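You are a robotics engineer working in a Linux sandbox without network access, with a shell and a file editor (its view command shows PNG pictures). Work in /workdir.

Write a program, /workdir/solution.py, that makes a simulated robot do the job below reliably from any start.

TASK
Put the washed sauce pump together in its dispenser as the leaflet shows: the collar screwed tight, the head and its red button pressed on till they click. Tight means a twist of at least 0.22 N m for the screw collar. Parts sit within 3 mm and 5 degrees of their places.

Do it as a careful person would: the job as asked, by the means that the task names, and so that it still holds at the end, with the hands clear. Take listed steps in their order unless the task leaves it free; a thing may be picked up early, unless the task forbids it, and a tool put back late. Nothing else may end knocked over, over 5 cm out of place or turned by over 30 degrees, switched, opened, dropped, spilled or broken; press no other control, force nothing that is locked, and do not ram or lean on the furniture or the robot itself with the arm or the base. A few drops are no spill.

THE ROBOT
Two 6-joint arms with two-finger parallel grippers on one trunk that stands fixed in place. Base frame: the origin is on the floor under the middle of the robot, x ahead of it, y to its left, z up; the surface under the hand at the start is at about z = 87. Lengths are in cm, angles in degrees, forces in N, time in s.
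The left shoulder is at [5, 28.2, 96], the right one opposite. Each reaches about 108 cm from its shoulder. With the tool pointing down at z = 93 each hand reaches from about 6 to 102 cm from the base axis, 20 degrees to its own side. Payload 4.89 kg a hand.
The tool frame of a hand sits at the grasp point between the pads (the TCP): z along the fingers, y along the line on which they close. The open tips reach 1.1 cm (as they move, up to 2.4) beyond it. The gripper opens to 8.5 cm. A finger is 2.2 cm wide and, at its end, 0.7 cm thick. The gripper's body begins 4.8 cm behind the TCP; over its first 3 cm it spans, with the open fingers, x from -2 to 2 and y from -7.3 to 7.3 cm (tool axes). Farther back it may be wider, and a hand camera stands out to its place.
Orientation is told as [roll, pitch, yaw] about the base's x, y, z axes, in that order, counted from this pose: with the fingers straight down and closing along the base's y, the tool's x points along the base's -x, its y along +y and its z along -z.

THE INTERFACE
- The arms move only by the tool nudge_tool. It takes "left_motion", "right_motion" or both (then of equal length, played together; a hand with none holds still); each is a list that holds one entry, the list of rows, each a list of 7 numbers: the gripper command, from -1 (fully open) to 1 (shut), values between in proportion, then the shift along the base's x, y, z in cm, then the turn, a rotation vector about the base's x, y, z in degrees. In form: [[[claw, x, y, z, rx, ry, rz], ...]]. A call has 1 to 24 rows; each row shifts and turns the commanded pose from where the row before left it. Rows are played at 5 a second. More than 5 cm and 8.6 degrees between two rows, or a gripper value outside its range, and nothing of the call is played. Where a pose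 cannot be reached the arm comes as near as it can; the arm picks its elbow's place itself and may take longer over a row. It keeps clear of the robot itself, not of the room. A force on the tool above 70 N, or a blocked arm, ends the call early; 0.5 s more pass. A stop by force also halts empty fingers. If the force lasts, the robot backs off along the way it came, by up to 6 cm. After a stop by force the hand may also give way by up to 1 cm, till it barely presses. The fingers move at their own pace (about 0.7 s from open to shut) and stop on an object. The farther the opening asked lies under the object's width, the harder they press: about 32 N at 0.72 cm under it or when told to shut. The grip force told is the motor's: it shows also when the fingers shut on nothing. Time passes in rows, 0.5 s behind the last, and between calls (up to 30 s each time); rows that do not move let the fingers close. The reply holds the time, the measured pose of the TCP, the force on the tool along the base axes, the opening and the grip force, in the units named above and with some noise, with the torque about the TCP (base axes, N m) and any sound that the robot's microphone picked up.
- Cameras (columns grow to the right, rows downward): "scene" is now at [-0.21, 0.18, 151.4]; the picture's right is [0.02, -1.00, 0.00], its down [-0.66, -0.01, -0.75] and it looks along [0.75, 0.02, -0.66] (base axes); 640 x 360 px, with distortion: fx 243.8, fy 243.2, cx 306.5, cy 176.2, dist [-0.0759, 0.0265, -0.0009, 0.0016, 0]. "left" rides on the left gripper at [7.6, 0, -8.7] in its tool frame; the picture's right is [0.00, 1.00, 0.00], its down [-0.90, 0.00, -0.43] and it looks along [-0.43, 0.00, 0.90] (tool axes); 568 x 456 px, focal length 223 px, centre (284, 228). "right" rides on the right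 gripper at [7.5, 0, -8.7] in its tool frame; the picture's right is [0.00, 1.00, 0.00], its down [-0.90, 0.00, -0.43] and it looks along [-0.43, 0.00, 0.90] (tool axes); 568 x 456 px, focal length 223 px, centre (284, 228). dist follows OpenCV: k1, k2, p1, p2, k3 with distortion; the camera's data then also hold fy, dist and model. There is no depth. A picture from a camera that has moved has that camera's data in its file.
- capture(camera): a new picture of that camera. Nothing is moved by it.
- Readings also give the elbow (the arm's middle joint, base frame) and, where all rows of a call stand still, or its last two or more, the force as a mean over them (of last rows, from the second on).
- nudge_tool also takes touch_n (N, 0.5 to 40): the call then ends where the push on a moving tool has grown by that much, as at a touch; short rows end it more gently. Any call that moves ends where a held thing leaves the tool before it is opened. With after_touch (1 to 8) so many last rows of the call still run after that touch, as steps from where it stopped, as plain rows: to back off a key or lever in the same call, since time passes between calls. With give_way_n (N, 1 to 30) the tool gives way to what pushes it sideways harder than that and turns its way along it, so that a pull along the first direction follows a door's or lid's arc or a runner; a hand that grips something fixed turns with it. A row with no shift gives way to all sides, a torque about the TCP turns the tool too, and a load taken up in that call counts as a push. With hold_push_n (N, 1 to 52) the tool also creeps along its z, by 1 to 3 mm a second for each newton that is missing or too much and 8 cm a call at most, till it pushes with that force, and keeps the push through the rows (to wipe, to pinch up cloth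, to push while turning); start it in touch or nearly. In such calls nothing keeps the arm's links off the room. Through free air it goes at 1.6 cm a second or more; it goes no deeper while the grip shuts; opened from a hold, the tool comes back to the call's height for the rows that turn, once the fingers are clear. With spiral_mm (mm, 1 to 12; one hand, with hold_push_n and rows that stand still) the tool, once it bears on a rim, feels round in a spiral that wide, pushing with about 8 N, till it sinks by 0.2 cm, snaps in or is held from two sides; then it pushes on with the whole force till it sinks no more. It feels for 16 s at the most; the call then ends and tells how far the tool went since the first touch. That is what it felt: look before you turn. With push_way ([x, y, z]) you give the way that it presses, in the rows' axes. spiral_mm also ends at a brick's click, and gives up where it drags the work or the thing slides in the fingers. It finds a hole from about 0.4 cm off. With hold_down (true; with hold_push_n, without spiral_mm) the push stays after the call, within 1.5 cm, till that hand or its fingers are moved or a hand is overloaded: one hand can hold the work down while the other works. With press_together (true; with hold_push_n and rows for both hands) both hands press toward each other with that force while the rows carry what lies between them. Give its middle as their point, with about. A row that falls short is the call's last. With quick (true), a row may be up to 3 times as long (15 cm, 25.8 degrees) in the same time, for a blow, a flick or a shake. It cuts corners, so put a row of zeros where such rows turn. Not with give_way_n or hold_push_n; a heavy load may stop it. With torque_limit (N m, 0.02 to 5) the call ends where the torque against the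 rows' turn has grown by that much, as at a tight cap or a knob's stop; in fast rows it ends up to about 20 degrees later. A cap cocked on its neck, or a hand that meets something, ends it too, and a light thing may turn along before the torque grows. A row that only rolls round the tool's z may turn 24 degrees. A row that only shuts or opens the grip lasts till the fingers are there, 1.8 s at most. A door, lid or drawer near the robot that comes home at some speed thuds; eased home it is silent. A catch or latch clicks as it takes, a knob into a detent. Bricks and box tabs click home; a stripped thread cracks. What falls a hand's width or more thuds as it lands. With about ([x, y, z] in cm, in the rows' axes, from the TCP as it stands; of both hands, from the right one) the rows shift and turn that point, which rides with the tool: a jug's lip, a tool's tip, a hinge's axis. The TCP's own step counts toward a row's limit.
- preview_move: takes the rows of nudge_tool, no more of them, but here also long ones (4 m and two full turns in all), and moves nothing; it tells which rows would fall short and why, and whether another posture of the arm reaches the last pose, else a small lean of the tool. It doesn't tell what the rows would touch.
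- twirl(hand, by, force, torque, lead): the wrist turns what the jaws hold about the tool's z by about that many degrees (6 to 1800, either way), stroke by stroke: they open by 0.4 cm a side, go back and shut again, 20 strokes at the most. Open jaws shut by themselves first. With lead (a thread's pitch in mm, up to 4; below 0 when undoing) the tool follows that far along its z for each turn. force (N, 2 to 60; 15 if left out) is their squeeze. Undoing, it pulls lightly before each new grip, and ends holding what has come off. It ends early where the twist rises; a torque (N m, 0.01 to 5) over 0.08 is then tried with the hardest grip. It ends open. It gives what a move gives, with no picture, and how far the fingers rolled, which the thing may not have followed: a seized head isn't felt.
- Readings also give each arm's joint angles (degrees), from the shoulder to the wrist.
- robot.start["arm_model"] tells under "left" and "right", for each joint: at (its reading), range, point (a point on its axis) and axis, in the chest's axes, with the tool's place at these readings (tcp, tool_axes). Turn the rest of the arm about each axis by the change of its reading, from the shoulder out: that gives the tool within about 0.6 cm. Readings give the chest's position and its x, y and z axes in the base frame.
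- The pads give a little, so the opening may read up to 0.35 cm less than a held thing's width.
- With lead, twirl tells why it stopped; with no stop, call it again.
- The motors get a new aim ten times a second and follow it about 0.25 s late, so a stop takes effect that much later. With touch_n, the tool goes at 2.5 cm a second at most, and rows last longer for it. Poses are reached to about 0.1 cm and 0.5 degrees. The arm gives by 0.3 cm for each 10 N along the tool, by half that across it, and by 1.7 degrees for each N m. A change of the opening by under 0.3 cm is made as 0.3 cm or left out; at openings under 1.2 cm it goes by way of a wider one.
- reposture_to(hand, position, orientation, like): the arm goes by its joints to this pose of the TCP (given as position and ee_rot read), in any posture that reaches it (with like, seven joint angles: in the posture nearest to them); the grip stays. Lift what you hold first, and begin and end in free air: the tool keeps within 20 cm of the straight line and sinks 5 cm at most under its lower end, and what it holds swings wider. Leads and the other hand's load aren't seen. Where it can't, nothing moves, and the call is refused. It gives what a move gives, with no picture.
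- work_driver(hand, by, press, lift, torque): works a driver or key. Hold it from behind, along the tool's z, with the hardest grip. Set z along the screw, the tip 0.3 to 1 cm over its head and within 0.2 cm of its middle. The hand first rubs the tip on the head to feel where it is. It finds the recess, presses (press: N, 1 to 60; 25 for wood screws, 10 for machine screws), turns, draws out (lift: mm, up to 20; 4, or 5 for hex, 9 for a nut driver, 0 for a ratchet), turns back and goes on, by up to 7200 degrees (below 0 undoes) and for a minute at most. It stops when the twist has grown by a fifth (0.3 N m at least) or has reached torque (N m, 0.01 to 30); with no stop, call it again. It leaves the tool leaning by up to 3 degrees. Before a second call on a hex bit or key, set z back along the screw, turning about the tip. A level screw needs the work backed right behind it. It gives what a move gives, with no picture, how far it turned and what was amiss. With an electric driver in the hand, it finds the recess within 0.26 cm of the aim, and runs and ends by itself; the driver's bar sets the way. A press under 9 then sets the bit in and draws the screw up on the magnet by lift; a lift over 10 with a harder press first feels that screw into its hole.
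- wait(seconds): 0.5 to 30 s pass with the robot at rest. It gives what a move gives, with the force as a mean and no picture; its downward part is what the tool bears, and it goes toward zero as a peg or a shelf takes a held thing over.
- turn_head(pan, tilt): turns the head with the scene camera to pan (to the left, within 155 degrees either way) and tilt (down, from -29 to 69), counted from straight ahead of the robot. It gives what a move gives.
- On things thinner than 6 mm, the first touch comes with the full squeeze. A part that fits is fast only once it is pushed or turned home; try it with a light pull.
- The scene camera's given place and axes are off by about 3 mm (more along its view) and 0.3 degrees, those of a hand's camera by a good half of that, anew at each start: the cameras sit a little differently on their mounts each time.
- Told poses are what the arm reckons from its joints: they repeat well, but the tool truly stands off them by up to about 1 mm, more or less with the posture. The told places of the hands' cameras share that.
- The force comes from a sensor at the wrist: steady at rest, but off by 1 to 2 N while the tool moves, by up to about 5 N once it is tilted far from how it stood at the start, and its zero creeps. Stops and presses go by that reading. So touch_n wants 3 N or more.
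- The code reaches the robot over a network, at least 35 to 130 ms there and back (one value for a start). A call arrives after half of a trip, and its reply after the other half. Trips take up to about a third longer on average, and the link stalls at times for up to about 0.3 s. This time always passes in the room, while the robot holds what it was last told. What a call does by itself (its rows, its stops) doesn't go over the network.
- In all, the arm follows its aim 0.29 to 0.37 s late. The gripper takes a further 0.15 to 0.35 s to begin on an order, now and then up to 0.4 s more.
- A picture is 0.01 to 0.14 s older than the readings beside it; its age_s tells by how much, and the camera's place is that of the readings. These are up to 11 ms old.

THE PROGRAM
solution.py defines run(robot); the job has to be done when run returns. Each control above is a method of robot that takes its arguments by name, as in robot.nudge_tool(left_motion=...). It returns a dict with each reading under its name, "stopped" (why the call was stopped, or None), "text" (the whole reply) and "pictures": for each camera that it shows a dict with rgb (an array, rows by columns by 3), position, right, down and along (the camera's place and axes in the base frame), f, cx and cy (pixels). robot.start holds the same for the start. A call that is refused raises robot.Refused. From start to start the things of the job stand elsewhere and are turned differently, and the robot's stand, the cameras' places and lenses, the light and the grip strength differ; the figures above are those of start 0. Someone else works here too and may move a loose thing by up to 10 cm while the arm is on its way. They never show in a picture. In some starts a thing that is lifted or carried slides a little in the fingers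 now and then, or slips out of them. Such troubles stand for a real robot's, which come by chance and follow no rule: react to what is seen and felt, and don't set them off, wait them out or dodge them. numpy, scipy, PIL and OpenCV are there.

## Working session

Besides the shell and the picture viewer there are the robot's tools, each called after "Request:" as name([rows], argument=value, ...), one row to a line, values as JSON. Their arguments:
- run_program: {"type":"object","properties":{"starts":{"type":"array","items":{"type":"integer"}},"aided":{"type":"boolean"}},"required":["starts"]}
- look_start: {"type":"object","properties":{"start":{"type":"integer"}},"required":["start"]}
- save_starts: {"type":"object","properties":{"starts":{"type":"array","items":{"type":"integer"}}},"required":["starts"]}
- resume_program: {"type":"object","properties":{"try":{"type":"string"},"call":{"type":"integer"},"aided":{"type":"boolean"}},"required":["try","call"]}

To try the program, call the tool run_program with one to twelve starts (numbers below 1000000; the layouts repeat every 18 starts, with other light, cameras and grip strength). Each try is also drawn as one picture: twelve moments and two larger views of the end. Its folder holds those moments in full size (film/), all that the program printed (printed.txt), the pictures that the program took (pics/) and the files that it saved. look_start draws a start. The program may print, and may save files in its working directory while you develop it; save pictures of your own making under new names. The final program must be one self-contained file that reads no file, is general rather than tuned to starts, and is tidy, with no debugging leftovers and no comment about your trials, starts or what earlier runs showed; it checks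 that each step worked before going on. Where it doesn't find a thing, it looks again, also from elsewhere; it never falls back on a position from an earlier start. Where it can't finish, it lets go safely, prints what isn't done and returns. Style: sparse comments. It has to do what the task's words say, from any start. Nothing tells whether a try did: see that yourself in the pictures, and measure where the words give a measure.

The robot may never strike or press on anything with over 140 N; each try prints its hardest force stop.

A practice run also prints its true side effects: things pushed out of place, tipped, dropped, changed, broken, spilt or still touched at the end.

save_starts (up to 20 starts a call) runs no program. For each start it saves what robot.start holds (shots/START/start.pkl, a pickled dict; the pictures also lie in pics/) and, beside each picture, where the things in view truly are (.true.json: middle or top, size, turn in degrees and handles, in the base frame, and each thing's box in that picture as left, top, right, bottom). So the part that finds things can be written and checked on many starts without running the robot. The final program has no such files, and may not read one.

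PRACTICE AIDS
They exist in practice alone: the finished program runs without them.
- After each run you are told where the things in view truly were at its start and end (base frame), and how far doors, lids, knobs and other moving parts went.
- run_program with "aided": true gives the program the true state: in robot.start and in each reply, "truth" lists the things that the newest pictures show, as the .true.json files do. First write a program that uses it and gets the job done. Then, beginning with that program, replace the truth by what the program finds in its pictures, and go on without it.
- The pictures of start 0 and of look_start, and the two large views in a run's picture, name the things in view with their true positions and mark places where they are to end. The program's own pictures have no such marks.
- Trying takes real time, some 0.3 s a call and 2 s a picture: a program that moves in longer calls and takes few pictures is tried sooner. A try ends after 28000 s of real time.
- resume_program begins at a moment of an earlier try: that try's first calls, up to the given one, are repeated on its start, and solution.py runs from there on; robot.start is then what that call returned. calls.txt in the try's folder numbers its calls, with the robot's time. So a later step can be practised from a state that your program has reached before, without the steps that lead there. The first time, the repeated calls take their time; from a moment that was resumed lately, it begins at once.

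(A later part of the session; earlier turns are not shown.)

View /workdir/v/a.png

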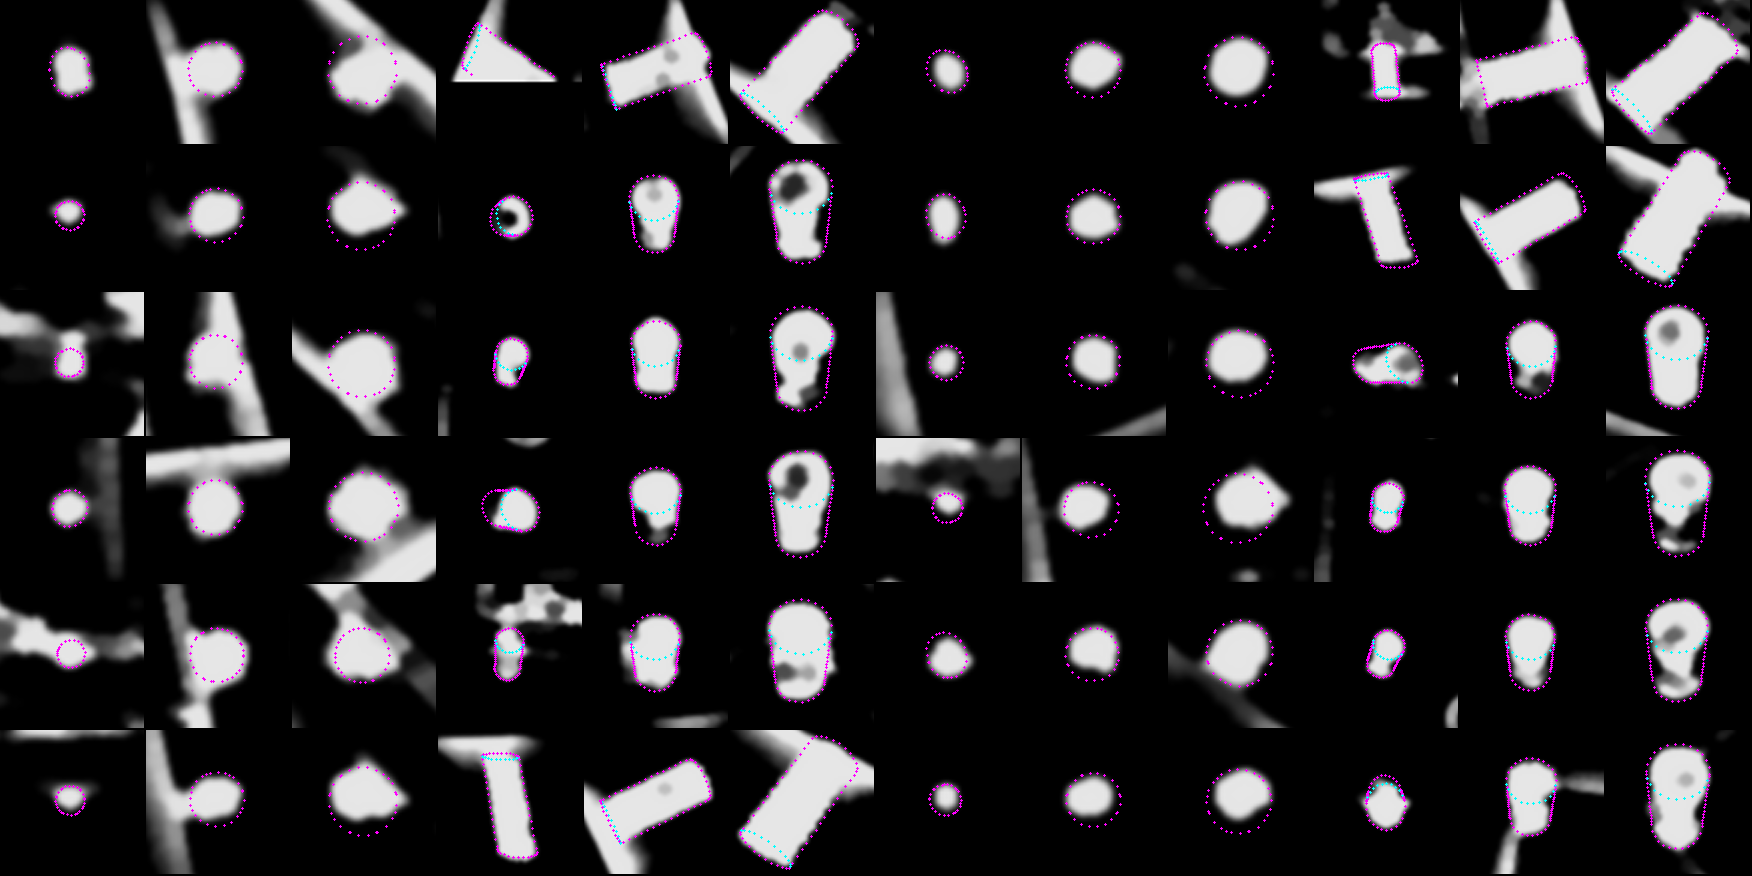

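```bash
cd /workdir && ls && cat build.sh && wc -l src/* && cat src/a_geometry.py src/b_parts.py
```

```text
__pycache__
build.sh
cal.py
cal2.py
ds.py
exp_common.py
hough.py
lib0.py
lib1.py
mont.py
pics
rect.py
runs
shots
solution.py
src
start0
t1.py
t2.py
t3.py
tab.py
tab2.py
tab3.py
v
vt.py
#!/bin/bash
cd /workdir/src; cat "$@" > ../solution.py; python3 -m py_compile ../solution.py
  207 src/a_geometry.py
   39 src/b_parts.py
  188 src/c_vision.py
  144 src/d_motion.py
   71 src/x_collect.py
   20 src/x_room.py
   19 src/x_truth.py
  688 total
"""Puts the sauce pump together in its dispenser. Lengths are in cm, angles in degrees, forces in N."""
import itertools
from dataclasses import dataclass

import cv2
import numpy as np
from scipy import ndimage
from scipy.spatial.transform import Rotation

X, Y, Z = np.eye(3)
DOWN = np.diag([-1.0, 1.0, -1.0])


class Trouble(Exception):
    """A step did not work out."""


# ---------------------------------------------------------------- geometry

def norm(v):
    return np.sqrt(np.sum(np.square(v), axis=-1))


def unit(v):
    return np.asarray(v) / np.maximum(norm(v), 1e-9)[..., None]


def dot(a, b):
    return np.sum(a * b, axis=-1)


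def turn(axis, angle):
    return cv2.Rodrigues(np.asarray(axis, float) * np.radians(angle))[0]


def turn_vector(matrix):
    return Rotation.from_matrix(matrix).as_rotvec(degrees=True)


def angle_between(a, b):
    return np.degrees(np.arccos(np.clip(dot(a, b), -1, 1)))


def swing(a, b):
    """The shortest turn that takes direction a to b."""
    axis = np.cross(a, b)
    if norm(axis) < 1e-6:
        axis = np.cross(a, X if abs(a[0]) < 0.9 else Y)
    return turn(unit(axis), angle_between(a, b))


def heading(angle):
    return np.array([np.cos(np.radians(angle)), np.sin(np.radians(angle)), 0.0])


def bearing(v):
    return np.degrees(np.arctan2(v[1], v[0]))


def wrap(angle):
    return (angle + 180) % 360 - 180


class Pose:
    def __init__(self, p=(0, 0, 0), R=np.eye(3)):
        self.p, self.R = np.array(p, float), R
        self.x, self.y, self.z = R.T

    def __matmul__(self, other):
        if isinstance(other, Pose):
            return Pose(self.p + self.R @ other.p, self.R @ other.R)
        return np.asarray(other) @ self.R.T + self.p

    def inverse(self):
        return Pose(-self.p @ self.R, self.R.T)

    def local(self, points):
        return (points - self.p) @ self.R

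    def shifted(self, by):
        return Pose(self.p + by, self.R)

    def turned(self, R, about):
        return Pose(about + R @ (self.p - about), R @ self.R)

    @property
    def tilt(self):
        return angle_between(self.z, Z)


def lookup(image, x, y):
    """Bilinear samples of an image; beyond its border, the border's values."""
    count = x.size
    maps = np.zeros((2, -(-max(count, 1) // 256) * 256), np.float32)
    maps[0, :count], maps[1, :count] = x.ravel(), y.ravel()
    values = cv2.remap(image, maps[0].reshape(-1, 256), maps[1].reshape(-1, 256), cv2.INTER_LINEAR,
                       borderMode=cv2.BORDER_REPLICATE)
    return values.reshape(-1, *image.shape[2:])[:count].reshape(x.shape + image.shape[2:])


class Lathe:
    """A solid of revolution about z, from its outline of (radius, height) corners, counter-clockwise.

    Its edge samples are rows of: point, normals of the two faces that meet there, and the tangent of a
    crease (zero on a smooth surface)."""
    CELL, MARGIN = 0.05, 5.0

    def __init__(self, outline, colour=None):
        self.colour = colour
        corners = np.array(outline, float)
        sides = np.roll(corners, -1, 0) - corners
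        normals = unit(sides[:, ::-1] * [1, -1])
        real = corners[:, 0] + np.roll(corners[:, 0], -1) > 0
        self.low = corners[:, 1].min() - self.MARGIN
        r, z = np.meshgrid(np.arange(0, corners[:, 0].max() + self.MARGIN, self.CELL),
                           np.arange(self.low, corners[:, 1].max() + self.MARGIN, self.CELL))
        grid = np.dstack([r + 1e-6, z + 1e-6])
        distance, inside, samples = np.full(r.shape, np.inf), np.zeros(r.shape, bool), []
        for i in np.flatnonzero(real):
            corner, side, normal, before = corners[i], sides[i], normals[i], normals[i - 1]
            offset = grid - corner
            share = np.clip(offset @ side / (side @ side), 0, 1)
            distance = np.minimum(distance, norm(offset - share[..., None] * side))
            if side[1]:
                share = offset[..., 1] / side[1]
                inside ^= (share >= 0) & (share < 1) & (offset[..., 0] < share * side[0])
            if corner[0] > 0:
                count = int(np.clip(24 * corner[0], 20, 72))
                samples.append(self.circle(corner, before, normal, count, 0, normal @ before < 0.9))
            if abs(normal[0]) > 0.2:
                count = int(np.ceil(norm(side) / 0.3))
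                samples += [self.circle(corner + side * (k + 0.5) / count, normal, normal, 40, 4.5, False)
                            for k in range(count)]
        self.field = np.where(inside, -distance, distance).astype(np.float32)
        self.samples = np.concatenate(samples)

    @staticmethod
    def circle(corner, first, second, count, spread, crease):
        def spun(rz, angles):
            return np.stack([rz[0] * np.cos(angles), rz[0] * np.sin(angles), np.full(count, rz[1])], -1)
        angles, spread = np.arange(count) * 2 * np.pi / count, np.radians(spread)
        return np.stack([spun(corner, angles), spun(first, angles - spread), spun(second, angles + spread),
                         spun((float(crease), 0), angles + np.pi / 2)], 1)

    def distance(self, points):
        return lookup(self.field, np.hypot(points[..., 0], points[..., 1]) / self.CELL,
                      (points[..., 2] - self.low) / self.CELL)


class Block:
    """A box between two corners, with edge samples round its top and bottom."""

    def __init__(self, low, high, colour=None):
        self.colour = colour
        self.middle, self.half = np.add(low, high) / 2, np.subtract(high, low) / 2
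        self.samples = np.array([
            [self.middle + (out + face + along * share) * self.half, face, out, along]
            for face in (Z, -Z) for out, along in ((X, Y), (-X, Y), (Y, X), (-Y, X))
            for share in np.linspace(-0.96, 0.96, int(2 * along @ self.half))])

    def distance(self, points):
        over = np.abs(points - self.middle) - self.half
        return norm(np.maximum(over, 0)) + np.minimum(over.max(-1), 0)


class Shape:
    """Solids, each at its pose in the shape's frame."""

    def __init__(self, *pieces):
        self.pieces = [piece if isinstance(piece, tuple) else (piece, Pose()) for piece in pieces]
        self.samples = np.concatenate([solid.samples @ pose.R.T + np.outer([1, 0, 0, 0], pose.p)
                                       for solid, pose in self.pieces])
        self.colours = np.concatenate([[solid.colour or ''] * len(solid.samples) for solid, _ in self.pieces])
        points = self.samples[:, 0]
        self.height = points[:, 2].max()
        self.middle = (points.min(0) + points.max(0)) / 2
        self.radius = norm(points - self.middle).max()
        self.skin = points[np.unique(np.round(points / 0.7), axis=0, return_index=True)[1]]

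    def distance(self, points):
        return np.min([solid.distance(pose.local(points)) for solid, pose in self.pieces], 0)

    def joined(self, other, at):
        return Shape(*self.pieces, *[(solid, at @ pose) for solid, pose in other.pieces])


@dataclass
class Thing:
    shape: Shape
    pose: Pose

    @property
    def middle(self):
        return self.pose @ self.shape.middle

    def distance(self, points):
        return self.shape.distance(self.pose.local(points))


def clearance(things, points, radii=0.0):
    """How far each of some balls stays off the things and the counter."""
    gaps = points[..., 2] - COUNTER
    for thing in things:
        near = norm(points - thing.middle) - radii < thing.shape.radius + 3
        if near.any():
            gaps[near] = np.minimum(gaps[near], thing.distance(points[near]))
    return gaps - radii


# ---------------------------------------------------------------- the things of the job

COUNTER = 87.0
BOARD_TOP = COUNTER + 0.8


def tube(inner, outer, low, high, colour=None):
    return Lathe([(inner, low), (outer, low), (outer, high), (inner, high)], colour)


def rod(start, end, radius, colour):
    way = np.subtract(end, start)
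    return tube(0, radius, 0, norm(way), colour), Pose(start, swing(Z, unit(way)))


def arc(radius, height, middle, first, last, count):
    angles = np.radians(np.linspace(first, last, count))
    return list(zip(np.round(radius * np.cos(angles), 6), middle + height * np.sin(angles)))


DISPENSER = Shape(Lathe([(0, 0), (5.8, 0), (5.8, 0.6), (5.3, 0.9), (5.3, 8.8), (4.9, 9.5), (2.25, 9.9), (2.2, 11.2), (1.74, 11.2),
                         (1.74, 9.0), (4.9, 8.6), (4.9, 0.5), (0, 0.5)]))
SHAPES = {
    'gasket': Shape(Lathe([(1.45, 0), (1.65, 0), (1.65, 0.4), (2.2, 0.4), (2.2, 0.8), (1.45, 0.8)], 'green')),
    'barrel': Shape(Lathe([(0, 0), (1.2, 0), (1.4, 0.3), (1.4, 8.4), (2.22, 8.4), (2.22, 8.8), (1.65, 8.8), (1.65, 9.8),
                           (1.25, 9.8), (1.08, 9.4), (1.08, 0.5), (0, 0.5)], 'white')),
    'ball': Shape(Lathe(arc(0.8, 0.8, 0.8, -90, 90, 13), 'steel')),
    'spring': Shape(tube(0, 1.05, 0, 4.5, 'steel')),
    'plunger': Shape(tube(0, 1.05, 0, 1.3, 'blue'), Lathe([(0, 1.3), (0.6, 1.3), (0.6, 9.2), (0.45, 9.4), (0, 9.4)])),
    'bush': Shape(Lathe([(0.65, 0), (1.0, 0), (1.0, 0.8), (1.6, 0.8), (1.6, 1.8), (0.65, 1.8)], 'orange')),
    'collar': Shape(Lathe([(2.35, 0), (2.75, 0), (2.75, 4.5), (0.74, 4.5), (0.74, 4.1), (2.35, 4.1)], 'black')),
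    'ring': Shape(tube(0.67, 1.25, 0, 1.2, 'yellow')),
    'head': Shape(Lathe([(0.65, 0), (1.7, 0), (1.7, 2.42), (0.5, 2.42), (0.5, 3.1), (0, 3.1), (0, 1.25), (0.65, 1.25)], 'white'),
                  rod((1.5, 0, 1.75), (5.9, 0, 1.75), 0.48, 'white'), rod((5.9, 0, 1.8), (6.5, 0, 0.45), 0.5, 'white')),
    'button': Shape(Lathe([(0.55, 0), (1.5, 0), *arc(1.5, 0.5, 0.9, 0, 90, 6), (0, 0.7), (0.55, 0.7)], 'red')),
}
BOARD = Shape(Block((-9, -29, -0.8), (15, 29, 0), 'teal'))
```

```bash
cd /workdir && cat src/c_vision.py src/d_motion.py
```

```text
# ---------------------------------------------------------------- seeing

RAY_STEPS = 0.12 * 1.16 ** np.arange(34)
HUES = {'red': (358, 14, 0.5), 'orange': (29, 10, 0.6), 'yellow': (48, 9, 0.55), 'green': (135, 25, 0.5),
        'teal': (196, 12, 0.3), 'blue': (218, 14, 0.55)}


def ramp(values, low, high):
    return np.clip((values - low) / (high - low), 0, 1)


class View:
    """A picture from a hand's camera."""

    def __init__(self, picture, hand):
        self.hand, self.tool, self.width = hand, hand.pose, hand.width
        self.told = Pose(picture['position'], np.array([picture['right'], picture['down'], picture['along']]).T)
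        self.focal, self.centre = picture['f'], np.array([picture['cx'], picture['cy']]) - 0.5
        image = cv2.GaussianBlur(picture['rgb'].astype(np.float32) / 255, (0, 0), 0.6)
        pixels = image[::4, ::4].reshape(-1, 3)
        high = pixels.max(1)
        grey = pixels[(high > 0.25) & (high < 0.95) & (pixels.min(1) > 0.75 * high)]
        cast = np.median(grey / grey.mean(1, keepdims=True), 0) if len(grey) > 200 else np.ones(3)
        self.image = (image / cast).astype(np.float32)
        self.free = self.beside_gripper()
        self.masks = {}

    @property
    def camera(self):
        return self.told @ self.hand.mount

    def project(self, points):
        local = self.camera.local(points)
        return self.centre + self.focal * local[..., :2] / np.maximum(local[..., 2:], 0.5)

    def beside_gripper(self):
        free = np.zeros(self.image.shape[:2], np.uint8)
        free[2:370, 2:-2] = 1
        balls = gripper_balls(self.width)
        for side in (-1, 1):
            own = balls[side * balls[:, 1] > 0]
            for group in (own[own[:, 3] == 0], own[own[:, 3] > 0]):
                points = group[:, None, :3] + (group[:, None, 3:] + 0.12) * np.concatenate([np.eye(3), -np.eye(3)])
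                pixels = self.project(self.tool @ points.reshape(-1, 3))
                cv2.fillConvexPoly(free, cv2.convexHull(np.round(pixels).astype(np.int32)), 0)
        return free.astype(np.float32)

    def sample(self, image, pixels):
        return lookup(image, pixels[..., 0], pixels[..., 1])

    def sees(self, points, things=()):
        local = self.tool.local(points)
        gripped = (np.abs(local[..., 1]) < self.width / 2 + 0.05) & (norm(local) < 6) & (local[..., 2] > -3)
        seen = gripped | (self.sample(self.free, self.project(points)) > 0.99)
        rays = unit(self.camera.p - points)
        for thing in things:
            offset = thing.middle - points
            near = seen & (norm(offset - np.maximum(dot(offset, rays), 0)[..., None] * rays) < thing.shape.radius)
            if near.any():
                seen[near] = thing.distance(points[near][:, None] + rays[near][:, None] * RAY_STEPS[:, None]).min(1) > -0.03
        return seen

    def mask(self, colour):
        """How much each pixel looks like a colour, from 0 to 1."""
        if colour not in self.masks:
            hue, chroma, value = cv2.split(cv2.cvtColor(self.image, cv2.COLOR_RGB2HSV))
            if colour in HUES:
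                middle, span, least = HUES[colour]
                mask = (ramp(np.abs(wrap(hue - middle)), span + 4, span - 2) * ramp(chroma, least - 0.15, least + 0.05)
                        * ramp(value, 0.06, 0.14))
            elif colour == 'white':
                mask = ramp(chroma, 0.3, 0.15) * ramp(value, 0.2, 0.4)
            elif colour == 'black':
                mask = ramp(chroma * value, 0.09, 0.05) * ramp(value, 0.36, 0.26)
            else:
                mask = np.ones_like(value)
            self.masks[colour] = mask.astype(np.float32)
        return self.masks[colour]


class Edges:
    """The edges that a thing shows in a view: points and outward normals in its own frame."""

    def __init__(self, thing, view, others=(), most=400):
        shape = thing.shape
        points, first, second, tangents = shape.samples.transpose(1, 0, 2)
        rays = thing.pose.local(view.camera.p) - points
        facing, crease = dot(first, rays) > 0, tangents.any(1)
        rim = facing != (dot(second, rays) > 0)
        chosen = np.flatnonzero(rim | (crease & facing))
        chosen = chosen[::1 + len(chosen) // most]
        outward = unit(first + second)[chosen]
        seen = view.sees(thing.pose @ (points[chosen] + 0.03 * outward), [thing, *others])
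        chosen, outward = chosen[seen], outward[seen]
        rays = unit(rays[chosen])
        normals = np.where(crease[chosen, None], np.cross(tangents[chosen], rays), outward - rays * dot(outward, rays)[:, None])
        self.points, self.colours = points[chosen], shape.colours[chosen]
        self.normals = unit(normals * np.sign(dot(normals, outward))[:, None])
        behind = (self.points + 0.12 * self.normals)[:, None] - rays[:, None] * RAY_STEPS[:28, None]
        self.outer = rim[chosen] & (shape.distance(behind) > 0).all(1)
        self.view = view

    def placed(self, pose):
        """The points, their pixels, the edges' normals in the picture and how a shift moves the edges, in pixels."""
        points, camera = pose @ self.points, self.view.camera
        pixels = self.view.project(points)
        normals = self.normals @ pose.R.T
        flat = (normals @ camera.R)[:, :2]
        gain = self.view.focal / np.maximum(norm(flat) * ((points - camera.p) @ camera.z), 0.1)
        return points, pixels, unit(flat), normals * gain[:, None]

    def strength(self, pixels, normals, offsets):
        """The contrast across the edges at offsets from them, and how well the colours there suit."""
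        view, across = self.view, normals[:, None]
        along = across[..., ::-1] * [1, -1]
        at = pixels[..., None, :] + offsets[:, None] * across
        corners = [view.sample(view.image, at + 0.7 * (a * across + b * along)) for a in (1, -1) for b in (1, -1)]
        step = norm(corners[0] + corners[1] - corners[2] - corners[3]) / 2
        skew = norm(corners[0] - corners[1] + corners[2] - corners[3]) / 2
        suits = np.clip(1.2 - skew / (step + 0.005), 0, 1)
        for colour in set(self.colours) - {''}:
            own = self.colours == colour
            inside, outside = (view.sample(view.mask(colour), (at + side * across)[..., own, :, :]) for side in (-1.5, 1.5))
            outer = self.outer[own, None]
            shut_out = np.where(outer, 1 - outside * (1 if colour in HUES else 0.4), np.maximum(outside, 0.3))
            suits[..., own, :] *= 0.05 + 0.95 * inside * shut_out
        return step, suits

    def measure(self, pose, scale):
        """How far the picture's edges lie from the model's, with weights."""
        points, pixels, normals, gains = self.placed(pose)
        offsets = np.arange(-np.ceil(4 * scale) - 2, np.ceil(4 * scale) + 3) * 0.5
        step, suits = self.strength(pixels, normals, offsets)
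        before, middle, after = step[:, :-2], step[:, 1:-1], step[:, 2:]
        peak = (middle >= before) & (middle > after)
        found = offsets[1:-1] + 0.25 * (before - after) / np.minimum(before - 2 * middle + after, -1e-6) * peak
        worth = peak * suits[:, 1:-1] * ramp(middle, 0.008, 0.06) * middle ** 0.2 * np.exp(-0.5 * (found / scale) ** 2)
        best = np.arange(len(points)), worth.argmax(1)
        return points, gains, found[best], worth[best] * np.where(self.outer, 1, 0.6)


FREE = (1, 1, 1, 20, 20, 20)
UPRIGHT = (1, 1, 0.003, 0.01, 0.01, 20)


def refine(things, spreads, views, others=(), scales=(3, 2, 1.4, 1, 0.8, 0.8), hands=()):
    """Fits the things' poses, and the given hands' camera mounts, to the edges in the views.

    A spread tells how far a pose may be off: three lengths and three angles along the base's axes."""
    spread = np.concatenate([*spreads, *[(0.2, 0.2, 0.2, 0.25, 0.25, 0.25)] * len(hands)])
    state = np.concatenate([np.zeros(6 * len(things)), *[(*hand.mount.p, *turn_vector(hand.mount.R)) for hand in hands]])
    for index, scale in enumerate(scales):
        if index % 2 == 0:
            edges = [(k, Edges(thing, view, [*others, *things[:k], *things[k + 1:]]))
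                     for k, thing in enumerate(things) for view in views]
        system, pull = np.diag(spread ** -2.0), -state / spread ** 2
        for k, edge in edges:
            if len(edge.points) < 5:
                continue
            points, gains, misses, weights = edge.measure(things[k].pose, scale)
            slopes = np.zeros((len(points), len(state)))
            slopes[:, 6 * k:6 * k + 6] = np.hstack([gains, np.radians(np.cross(points - things[k].middle, gains))])
            if edge.view.hand in hands:
                camera, column = edge.view.camera, 6 * (len(things) + hands.index(edge.view.hand))
                slopes[:, column:column + 6] = -np.hstack([gains @ camera.R,
                                                           np.radians(np.cross(points - camera.p, gains) @ camera.R)])
            weighted = slopes.T * weights * 4
            system += weighted @ slopes
            pull += weighted @ misses
        change = np.linalg.solve(system, pull)
        state += change
        for thing, step in zip(things, change.reshape(-1, 6)):
            thing.pose = thing.pose.turned(turn(step[3:], 1), thing.middle).shifted(step[:3])
        for hand, total in zip(hands, state.reshape(-1, 6)[len(things):]):
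            hand.mount = Pose(total[:3], turn(total[3:], 1))


def match(thing, views, others=()):
    """How well the views show the thing's edges where they should be, from 0 to 1."""
    total, count = 0.0, 15.0
    for view in views:
        edge = Edges(thing, view, others)
        if len(edge.points):
            total += np.minimum(1.5 * edge.measure(thing.pose, 1.0)[3], np.where(edge.outer, 1, 0.6)).sum()
            count += np.where(edge.outer, 1, 0.6).sum()
    return total / count


# ---------------------------------------------------------------- moving

OPEN = 8.5


def tip_reach(width):
    """How far the finger tips stand beyond the TCP."""
    return np.sqrt(5.75 ** 2 - (width / 2 - 0.55) ** 2) - 3.3


def gripper_balls(width):
    """Rows of x, y, z, radius in the tool's frame that cover the gripper."""
    half, tip = width / 2, tip_reach(width)
    pivot, knuckle = np.array([half + 2.55, tip - 5.1]), np.array([5.55 + 0.08 * width, -6.35 - 0.28 * width])
    finger = [(x, half + out, tip - back, 0) for x in (-1.1, 0, 1.1)
              for back, thick in ((0, 0.7), (0.7, 1.25), (1.6, 1.3), (2.6, 1.3), (3.6, 1.3)) for out in (0, thick)]
    for x in (-1, 1):
        finger += [(0.6 * x, half + 1.6, tip - 4.1, 0.8), (1.1 * x, *pivot, 0.95),
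                   (1.3 * x, *(pivot + (1.3, -7.7)) / 2, 0.8)]
        finger += [(0.6 * x, *(pivot + share * (knuckle - pivot)), 0.9) for share in (0.35, 0.7, 1)]
    body = [(0, 0, -10.3, 3.8), (0, 0, -14, 4.3), (0, 0, -18, 4.3), (0, 0, -24.2, 6), (7.7, 0, -9.2, 1.9), (5.5, 0, -11.5, 1.7)]
    return np.concatenate([finger, np.multiply(finger, [1, -1, 1, 1]), body])


class Hand:
    UPPER_ARM, FOREARM, OFFSET, WRIST, TOOL = 42.5, 39.2, 13.3, 10.0, 24.2

    def __init__(self, robot, side):
        self.robot, self.side = robot, side
        self.sign = 1 if side == 'left' else -1
        self.base = np.add(robot.start['chest position'], robot.start['arm_model'][side]['point'][0])
        self.mount = Pose()
        self.opening = OPEN
        self.load = None
        self.read(robot.start)

    def read(self, reply):
        def reading(name):
            return np.array(reply[f'{self.side}_{name}'], float)
        self.pose = Pose(reading('position'), Rotation.from_euler('xyz', reading('ee_rot'), degrees=True).as_matrix() @ DOWN)
        self.force, self.torque = reading('contact_force'), reading('torque')
        self.width, self.squeeze = float(reading('gripper_width')), float(reading('gripper_force'))
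        self.reply = reply
        return reply['stopped']

    def wrist(self, position, axis):
        """For a TCP and tool axis: the arm's forward way, the tool's x at zero roll and the forearm's end."""
        centre = position - self.TOOL * axis
        way = centre - self.base
        forward = heading(bearing(way) + self.sign * np.degrees(np.arcsin(min(1, self.OFFSET / norm(way[:2])))))
        across = np.cross(Z, forward)
        link = unit(np.cross(axis, across))
        return forward, -link, centre - self.WRIST * link + self.sign * self.OFFSET * across

    def roll(self, pose):
        zero = self.wrist(pose.p, pose.z)[1]
        return np.degrees(np.arctan2(np.cross(pose.x, zero) @ pose.z, pose.x @ zero))

    def rolled(self, position, axis, roll):
        x = turn(axis, -roll) @ self.wrist(position, axis)[1]
        return Pose(position, np.array([x, np.cross(axis, x), axis]).T)

    def slack(self, pose):
        """How far inside the arm's reach a pose is; below zero, it is not to be had."""
        forward, _, end = self.wrist(pose.p, pose.z)
        span = norm(end - self.base)
        return min(80.0 - span, span - 22, (170 - abs(self.roll(pose))) / 2, 100 * (0.88 - abs(pose.z @ np.cross(Z, forward))))

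    def balls(self, pose, width):
        """Balls that cover the gripper, the wrist and the forearm, in the base frame."""
        forward, _, end = self.wrist(pose.p, pose.z)
        span, way = min(norm(end - self.base), 81), unit(end - self.base)
        along = (span ** 2 + self.UPPER_ARM ** 2 - self.FOREARM ** 2) / (2 * span)
        elbow = self.base + along * way + np.sqrt(max(self.UPPER_ARM ** 2 - along ** 2, 0)) * np.cross(way, np.cross(Z, forward))
        inward = -self.sign * np.cross(Z, forward)
        arm = [end + inward * self.OFFSET, end + inward * 6] + [end + share * (elbow - end) for share in (0, 0.2, 0.4, 0.6)]
        gripper = gripper_balls(width)
        return np.concatenate([pose @ gripper[:, :3], arm]), np.concatenate([gripper[:, 3], [5.5] * len(arm)])

    def gaps(self, poses, things, width=None, load=None):
        """The least room that the arm, and a load given in the tool's frame, have at each pose."""
        balls = [self.balls(pose, self.opening if width is None else width) for pose in poses]
        room = clearance(things, np.array([points for points, _ in balls]), balls[0][1]).min(1)
        if load:
            skin = load.pose @ load.shape.skin
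            room = np.minimum(room, clearance(things, np.array([pose @ skin for pose in poses])).min(1))
        return room

    def between(self, start, end, step=3.5, swivel=7.0):
        """Poses from start to end; the wrist rolls the way round that its joint allows."""
        first, last = self.roll(start), self.roll(end)
        axis, lean = unit(np.cross(start.z, end.z)), angle_between(start.z, end.z)
        count = int(max(1, np.ceil(norm(end.p - start.p) / step), np.ceil(np.hypot(lean, last - first) / swivel)))
        while True:
            poses = [self.rolled(start.p + s * (end.p - start.p), turn(axis, s * lean) @ start.z, first + s * (last - first))
                     for s in np.arange(1, count + 1) / count]
            if max(norm(turn_vector(b.R @ a.R.T)) for a, b in zip([start] + poses, poses)) < 8.3 or count > 100:
                return poses
            count += 1 + count // 4

    def route(self, goal, things):
        """A clear way to the goal: straight, or over the things between."""
        start = self.pose
        ends = self.gaps([start, goal], things, load=self.load)
        options = [[]]
        for rise, draw in itertools.product((0, 3, 6, 10, 15, 21), (0, 6, 12, 20)):
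            height = max(start.p[2], goal.p[2]) + rise
            over = [Pose([*pose.p[:2], height], pose.R) for pose in (start, goal)]
            near = [pose.shifted(-draw * unit((pose.p - self.base) * [1, 1, 0])) for pose in over]
            options += [over] if draw == 0 else [near, [over[0], near[1]], [near[0], over[1]]]

        def length(vias):
            return norm(np.diff([pose.p for pose in (start, *vias, goal)], axis=0)).sum()
        for vias in sorted(options, key=length):
            if any(self.slack(via) < 0 for via in vias):
                continue
            stops = [start, *vias, goal]
            legs = [(a, b) for a, b in zip(stops, stops[1:]) if norm(b.p - a.p) > 0.01 or b is goal]
            poses = [pose for a, b in legs for pose in self.between(a, b, 1.2, 5)]
            needed = np.min([ends[i] - 0.1 + 0.25 * norm(np.array([pose.p for pose in poses]) - end.p)
                             for i, end in enumerate((start, goal))], 0)
            if (np.all(self.gaps(poses, things, load=self.load) >= np.minimum(needed, 2.0))
                    and min(self.slack(pose) for pose in poses) > min(-0.5, self.slack(start) - 0.1)):
                return [pose for a, b in legs for pose in self.between(a, b) + [b]]
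        return None

    def play(self, rows, **options):
        """Plays rows of shift and turn, and tells why they were stopped, if they were."""
        claw = float(np.clip(1 - 2 * self.opening / OPEN, -1, 1))
        rows = [[claw, *map(float, row)] for row in rows]
        for first in range(0, len(rows), 24):
            if self.read(self.robot.nudge_tool(**{f'{self.side}_motion': [rows[first:first + 24]]}, **options)):
                break
        return self.reply['stopped']

    def follow(self, poses, rest=0, **options):
        rows = [[*(b.p - a.p), *turn_vector(b.R @ a.R.T)] for a, b in zip([self.pose] + poses, poses)]
        return self.play(rows + [[0] * 6] * rest, **options)

    def grip(self, opening):
        self.opening = opening
        return self.play([[0] * 6] * 3)
```

```bash
cd /workdir && cat src/x_truth.py src/x_collect.py vt.py ds.py t3.py cal2.py
```

```text
import pickle
NAMES = {'neck gasket': 'gasket', 'pump barrel': 'barrel', 'valve ball': 'ball', 'return spring': 'spring', 'pump plunger': 'plunger',
         'guide bush': 'bush', 'screw collar': 'collar', 'portion ring': 'ring', 'pump head': 'head', 'push button': 'button',
         'sauce dispenser': 'dispenser'}
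TRUTH = {}


def note_truth(reply):
    for t in reply.get('truth', []):
        TRUTH[NAMES.get(t['name'], t['name'])] = t


def true_thing(name, t=None):
    t = t or TRUTH[name]
    shape = DISPENSER if name == 'dispenser' else SHAPES[name]
    R = turn(Z, t['yaw']) @ turn(X, t['tilt'])
    return Thing(shape, Pose(np.array(t['centre']) - R @ shape.middle, R))


def run(robot):
    note_truth(robot.start)
    hands = [Hand(robot, 'left'), Hand(robot, 'right')]
    shots = []

    def shot(hand, tag):
        r = robot.capture(camera=hand.side)
        note_truth(r)
        pic = dict(r['pictures'][hand.side])
        pic['png'] = cv2.imencode('.png', pic.pop('rgb'))[1]
        shots.append(dict(tag=tag, side=hand.side, pic=pic, p=hand.pose.p, R=hand.pose.R, width=hand.width, truth=dict(TRUTH),
                          seen=[NAMES.get(t['name'], t['name']) for t in r['truth']], time=hand.reply['time_s']))

    def world():
        d = TRUTH['dispenser']['centre']
        things = [true_thing(n) for n in NAMES.values() if n in TRUTH]
        things.append(Thing(Shape(Block((18, -42, 0), (40, -20, 28))), Pose([d[0], d[1], COUNTER])))
        things.append(Thing(Shape(Block((0, -24, -10), (32, 24, 0))), Pose([d[0] + 18.6, d[1] + 10, COUNTER], turn(Y, -54))))
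        things.append(Thing(Shape(Block((-9, -29, 0), (15, 29, 3.2))), Pose([d[0], d[1], COUNTER])))
        return things

    def go(hand, p, roll, pull=True):
        things = world()
        pose = hand.rolled(np.array(p, float), -Z, roll)
        for _ in range(40):
            if hand.slack(pose) < 0.5:
                pose = hand.rolled(pose.p - unit((pose.p - hand.base) * [1, 1, 0]), -Z, roll)
            elif hand.gaps([pose], things)[0] < 1.2:
                pose = pose.shifted(Z)
            else:
                break
        way = hand.route(pose, things)
        if way is None:
            print('no route', p, roll)
            return False
        stop = hand.follow(way, rest=1)
        err = hand.pose.p - pose.p
        if stop or norm(err) > 0.25 or 'reach' in hand.reply['text']:
            print('odd', stop, err, hand.slack(pose), hand.reply['text'][-300:])
        return True

    def park(hand):
        go(hand, [38, hand.sign * 48, 120], 0)

    if 'dispenser' not in TRUTH:
        note_truth(robot.capture(camera='scene'))
    d = np.array(TRUTH['dispenser']['centre'])
    park(hands[1])
    for hand in hands:
        for k, (dy, z) in enumerate(((27, 112), (10, 112), (0, 107))):
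            for roll in (-120, 0, 120)[::1 if k % 2 == 0 else -1]:
                if go(hand, [d[0] + (3 if dy else 0), d[1] + hand.sign * dy, z], roll):
                    shot(hand, 'survey' if dy else 'dispenser')
        park(hand)
    last = None
    for name in ('gasket', 'barrel', 'ball', 'spring', 'button', 'bush', 'plunger', 'collar', 'head', 'ring'):
        thing = true_thing(name)
        c = thing.pose @ np.array([0, 0, thing.shape.height / 2])
        top = (thing.pose @ thing.shape.skin)[:, 2].max()
        hand = hands[0] if c[1] > 0 else hands[1]
        if last and last is not hand:
            park(last)
        last = hand
        for roll, rise in ((-100, 9), (0, 9), (100, 9), (50, 4.5)):
            if go(hand, [c[0], c[1], top + rise], roll):
                shot(hand, name)
    park(last)
    pickle.dump(shots, open('shots.pkl', 'wb'))
    print(len(shots), 'shots')
import sys,time,pickle,glob
src=''.join(open(f'/workdir/src/{f}').read() for f in ('a_geometry.py','b_parts.py','c_vision.py','d_motion.py','x_truth.py'))
exec(compile(src,'src','exec'))
from ds import load,grid,out
np.set_printoptions(precision=2,suppress=True,linewidth=170)
STARTS=[0,1,2,5,6,7,11,12,13,14,15,17]
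class H:
    def __init__(s,side): s.side=side; s.mount=Pose()
def views(s,cal=True):
    S=load(s); hands={k:H(k) for k in('left','right')}; V=[]
    if cal:
        try:
            for k,m in pickle.load(open(f'/workdir/v/mount{s}.pkl','rb')).items(): hands[k].mount=Pose(*m)
        except FileNotFoundError: pass
    for x in S:
        h=hands[x['side']]; h.pose=Pose(x['p'],x['R']); h.width=x['width']
        v=View(x['pic'],h); v.tag=x['tag']; v.truth=x['truth']; v.rgb=x['pic']['rgb']; V.append(v)
    return V,list(hands.values())
def crop(v,things,centre,half,sc=6,others=(),dots=True):
    c=np.round(v.project(centre)).astype(int)
    M=np.array([[sc,0,(half-c[0])*sc+(sc-1)/2],[0,sc,(half-c[1])*sc+(sc-1)/2]],float)
    im=cv2.warpAffine(v.rgb,M,(2*half*sc,2*half*sc),flags=cv2.INTER_CUBIC)
    for t in things if dots else ():
        e=Edges(t,v,[o for o in list(things)+list(others) if o is not t],most=2000)
        for p,o in zip(v.project(t.pose@e.points),e.outer):
            q=M@[*p,1]; cv2.circle(im,(int(round(q[0])),int(round(q[1]))),1,(255,0,255) if o else (0,255,255),-1)
    return im[::-1,::-1]
import pickle,cv2,numpy as np,glob
def load(s):
    f=sorted(glob.glob(f'/workdir/runs/*_start{s}/shots.pkl'))[-1]
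    S=pickle.load(open(f,'rb'))
    for x in S: x['pic']['rgb']=cv2.imdecode(x['pic']['png'],1)
    return S
def grid(ims,cols,sc=1,labels=None):
    ims=[cv2.resize(np.ascontiguousarray(i),None,fx=sc,fy=sc,interpolation=cv2.INTER_CUBIC if sc>1 else cv2.INTER_AREA) for i in ims]
    h=max(i.shape[0] for i in ims); w=max(i.shape[1] for i in ims)
    ims=[cv2.copyMakeBorder(i,0,h-i.shape[0]+2,0,w-i.shape[1]+2,0) for i in ims]
    if labels:
        for i,l in zip(ims,labels): cv2.putText(i,str(l),(3,13),0,.42,(255,255,0),1)
    while len(ims)%cols: ims.append(np.zeros_like(ims[0]))
    return np.vstack([np.hstack(ims[i:i+cols]) for i in range(0,len(ims),cols)])
def out(im,f='/workdir/v/a.png'): cv2.imwrite(f,im[:,:,::-1])
from vt import *
def steel(v):
    im=v.image
    b=(np.clip(im,0,1)*255).astype(np.uint8)
    local=cv2.medianBlur(b,9).astype(np.float32)/255
    wide=cv2.resize(cv2.medianBlur(b[::2,::2].copy(),31),im.shape[1::-1]).astype(np.float32)/255
    ch=lambda i:(i[...,2]-i[...,0])/(i.max(2)+.03)
    c=ch(cv2.GaussianBlur(im,(0,0),.7))
    grey=ramp(np.abs(c),.36,.22)
    g=im.mean(2); lg=local.mean(2)
    tex=ramp(np.abs(g-lg)/(lg+.25),.035,.09)*grey
    pale=ramp(np.minimum(ch(wide),.4)-np.abs(c),.06,.2)
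    m=cv2.morphologyEx(np.maximum(tex,pale).astype(np.float32),cv2.MORPH_CLOSE,cv2.getStructuringElement(cv2.MORPH_ELLIPSE,(7,7)))
    m=cv2.morphologyEx(m,cv2.MORPH_OPEN,cv2.getStructuringElement(cv2.MORPH_ELLIPSE,(5,5)))
    return cv2.GaussianBlur(m,(0,0),1)
ims=[]
for s in STARTS:
    V,hands=views(s)
    for n in('ball','spring'):
        c=np.array(V[17].truth[n]['centre'])
        near=[v for v in V if v.tag==n]
        sv=[v for v in V[:6] if v.sees(c[None])[0]]
        t=true_thing(n,V[17].truth[n])
        for v in (sv[1],near[0],near[-1]):
            v.rgb=np.dstack([(steel(v)*230).astype(np.uint8)]*3)
            ims.append(crop(v,[t],c,24 if n=='ball' else 36,3 if n=='ball' else 2))
out(grid(ims,12))
from vt import *
Zs=[]; res={}
for s in STARTS:
    V,hands=views(s,False); T=V[17].truth
    d=T['dispenser']['centre']
    V=[v for v in V if v.tool.p[2]<113 and all(v.truth[n]['centre']==T[n]['centre'] for n in('bush','button'))]
    parts=[true_thing(n,T[n]) for n in('gasket','bush','ring','collar','barrel','head','dispenser') if T[n]['tilt']==0]
    for t in parts:
        for lv in (87,87.8):
            if abs(t.pose.p[2]-lv)<.08: t.pose.p[2]=lv
    refine(parts,[(1,1,.01,.01,.01,3)]*len(parts),V,[],hands=hands,scales=(3,3,2,1.4,1,.8,.8,.8))
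    m=[V[0].tool.R.T@V[0].told.R@h.mount.p for h in hands]; Zs+=m
    board=Thing(BOARD,Pose([d[0],d[1],BOARD_TOP]))
    print(s,*m,*[turn_vector(h.mount.R) for h in hands],parts[-1].pose.p-[d[0],d[1],87.8])
    pickle.dump({h.side:(h.mount.p,h.mount.R) for h in hands},open(f'v/mount{s}.pkl','wb'))
    for v in V:
        e=Edges(board,v,parts)
        if len(e.points)<5: continue
        P,g,miss,w=e.measure(board.pose,1.5)
        for p,gg,mm,ww in zip(e.points,g,miss,w):
            o=-X if p[0]<-8.99 else X if p[0]>14.99 else Y if p[1]>0 else -Y
            res.setdefault((tuple(o.tolist()),round(p[2],1)),[]).append((gg@o,gg[2],mm,ww))
print(np.mean(Zs,0),np.std(Zs,0))
for k,r in res.items():
    r=np.array(r); W=np.sqrt(r[:,3]); print(k,len(r),np.linalg.lstsq(r[:,:2]*W[:,None],r[:,2]*W,rcond=None)[0].round(3), 'px',np.average(r[:,2],weights=r[:,3]).round(2))
```

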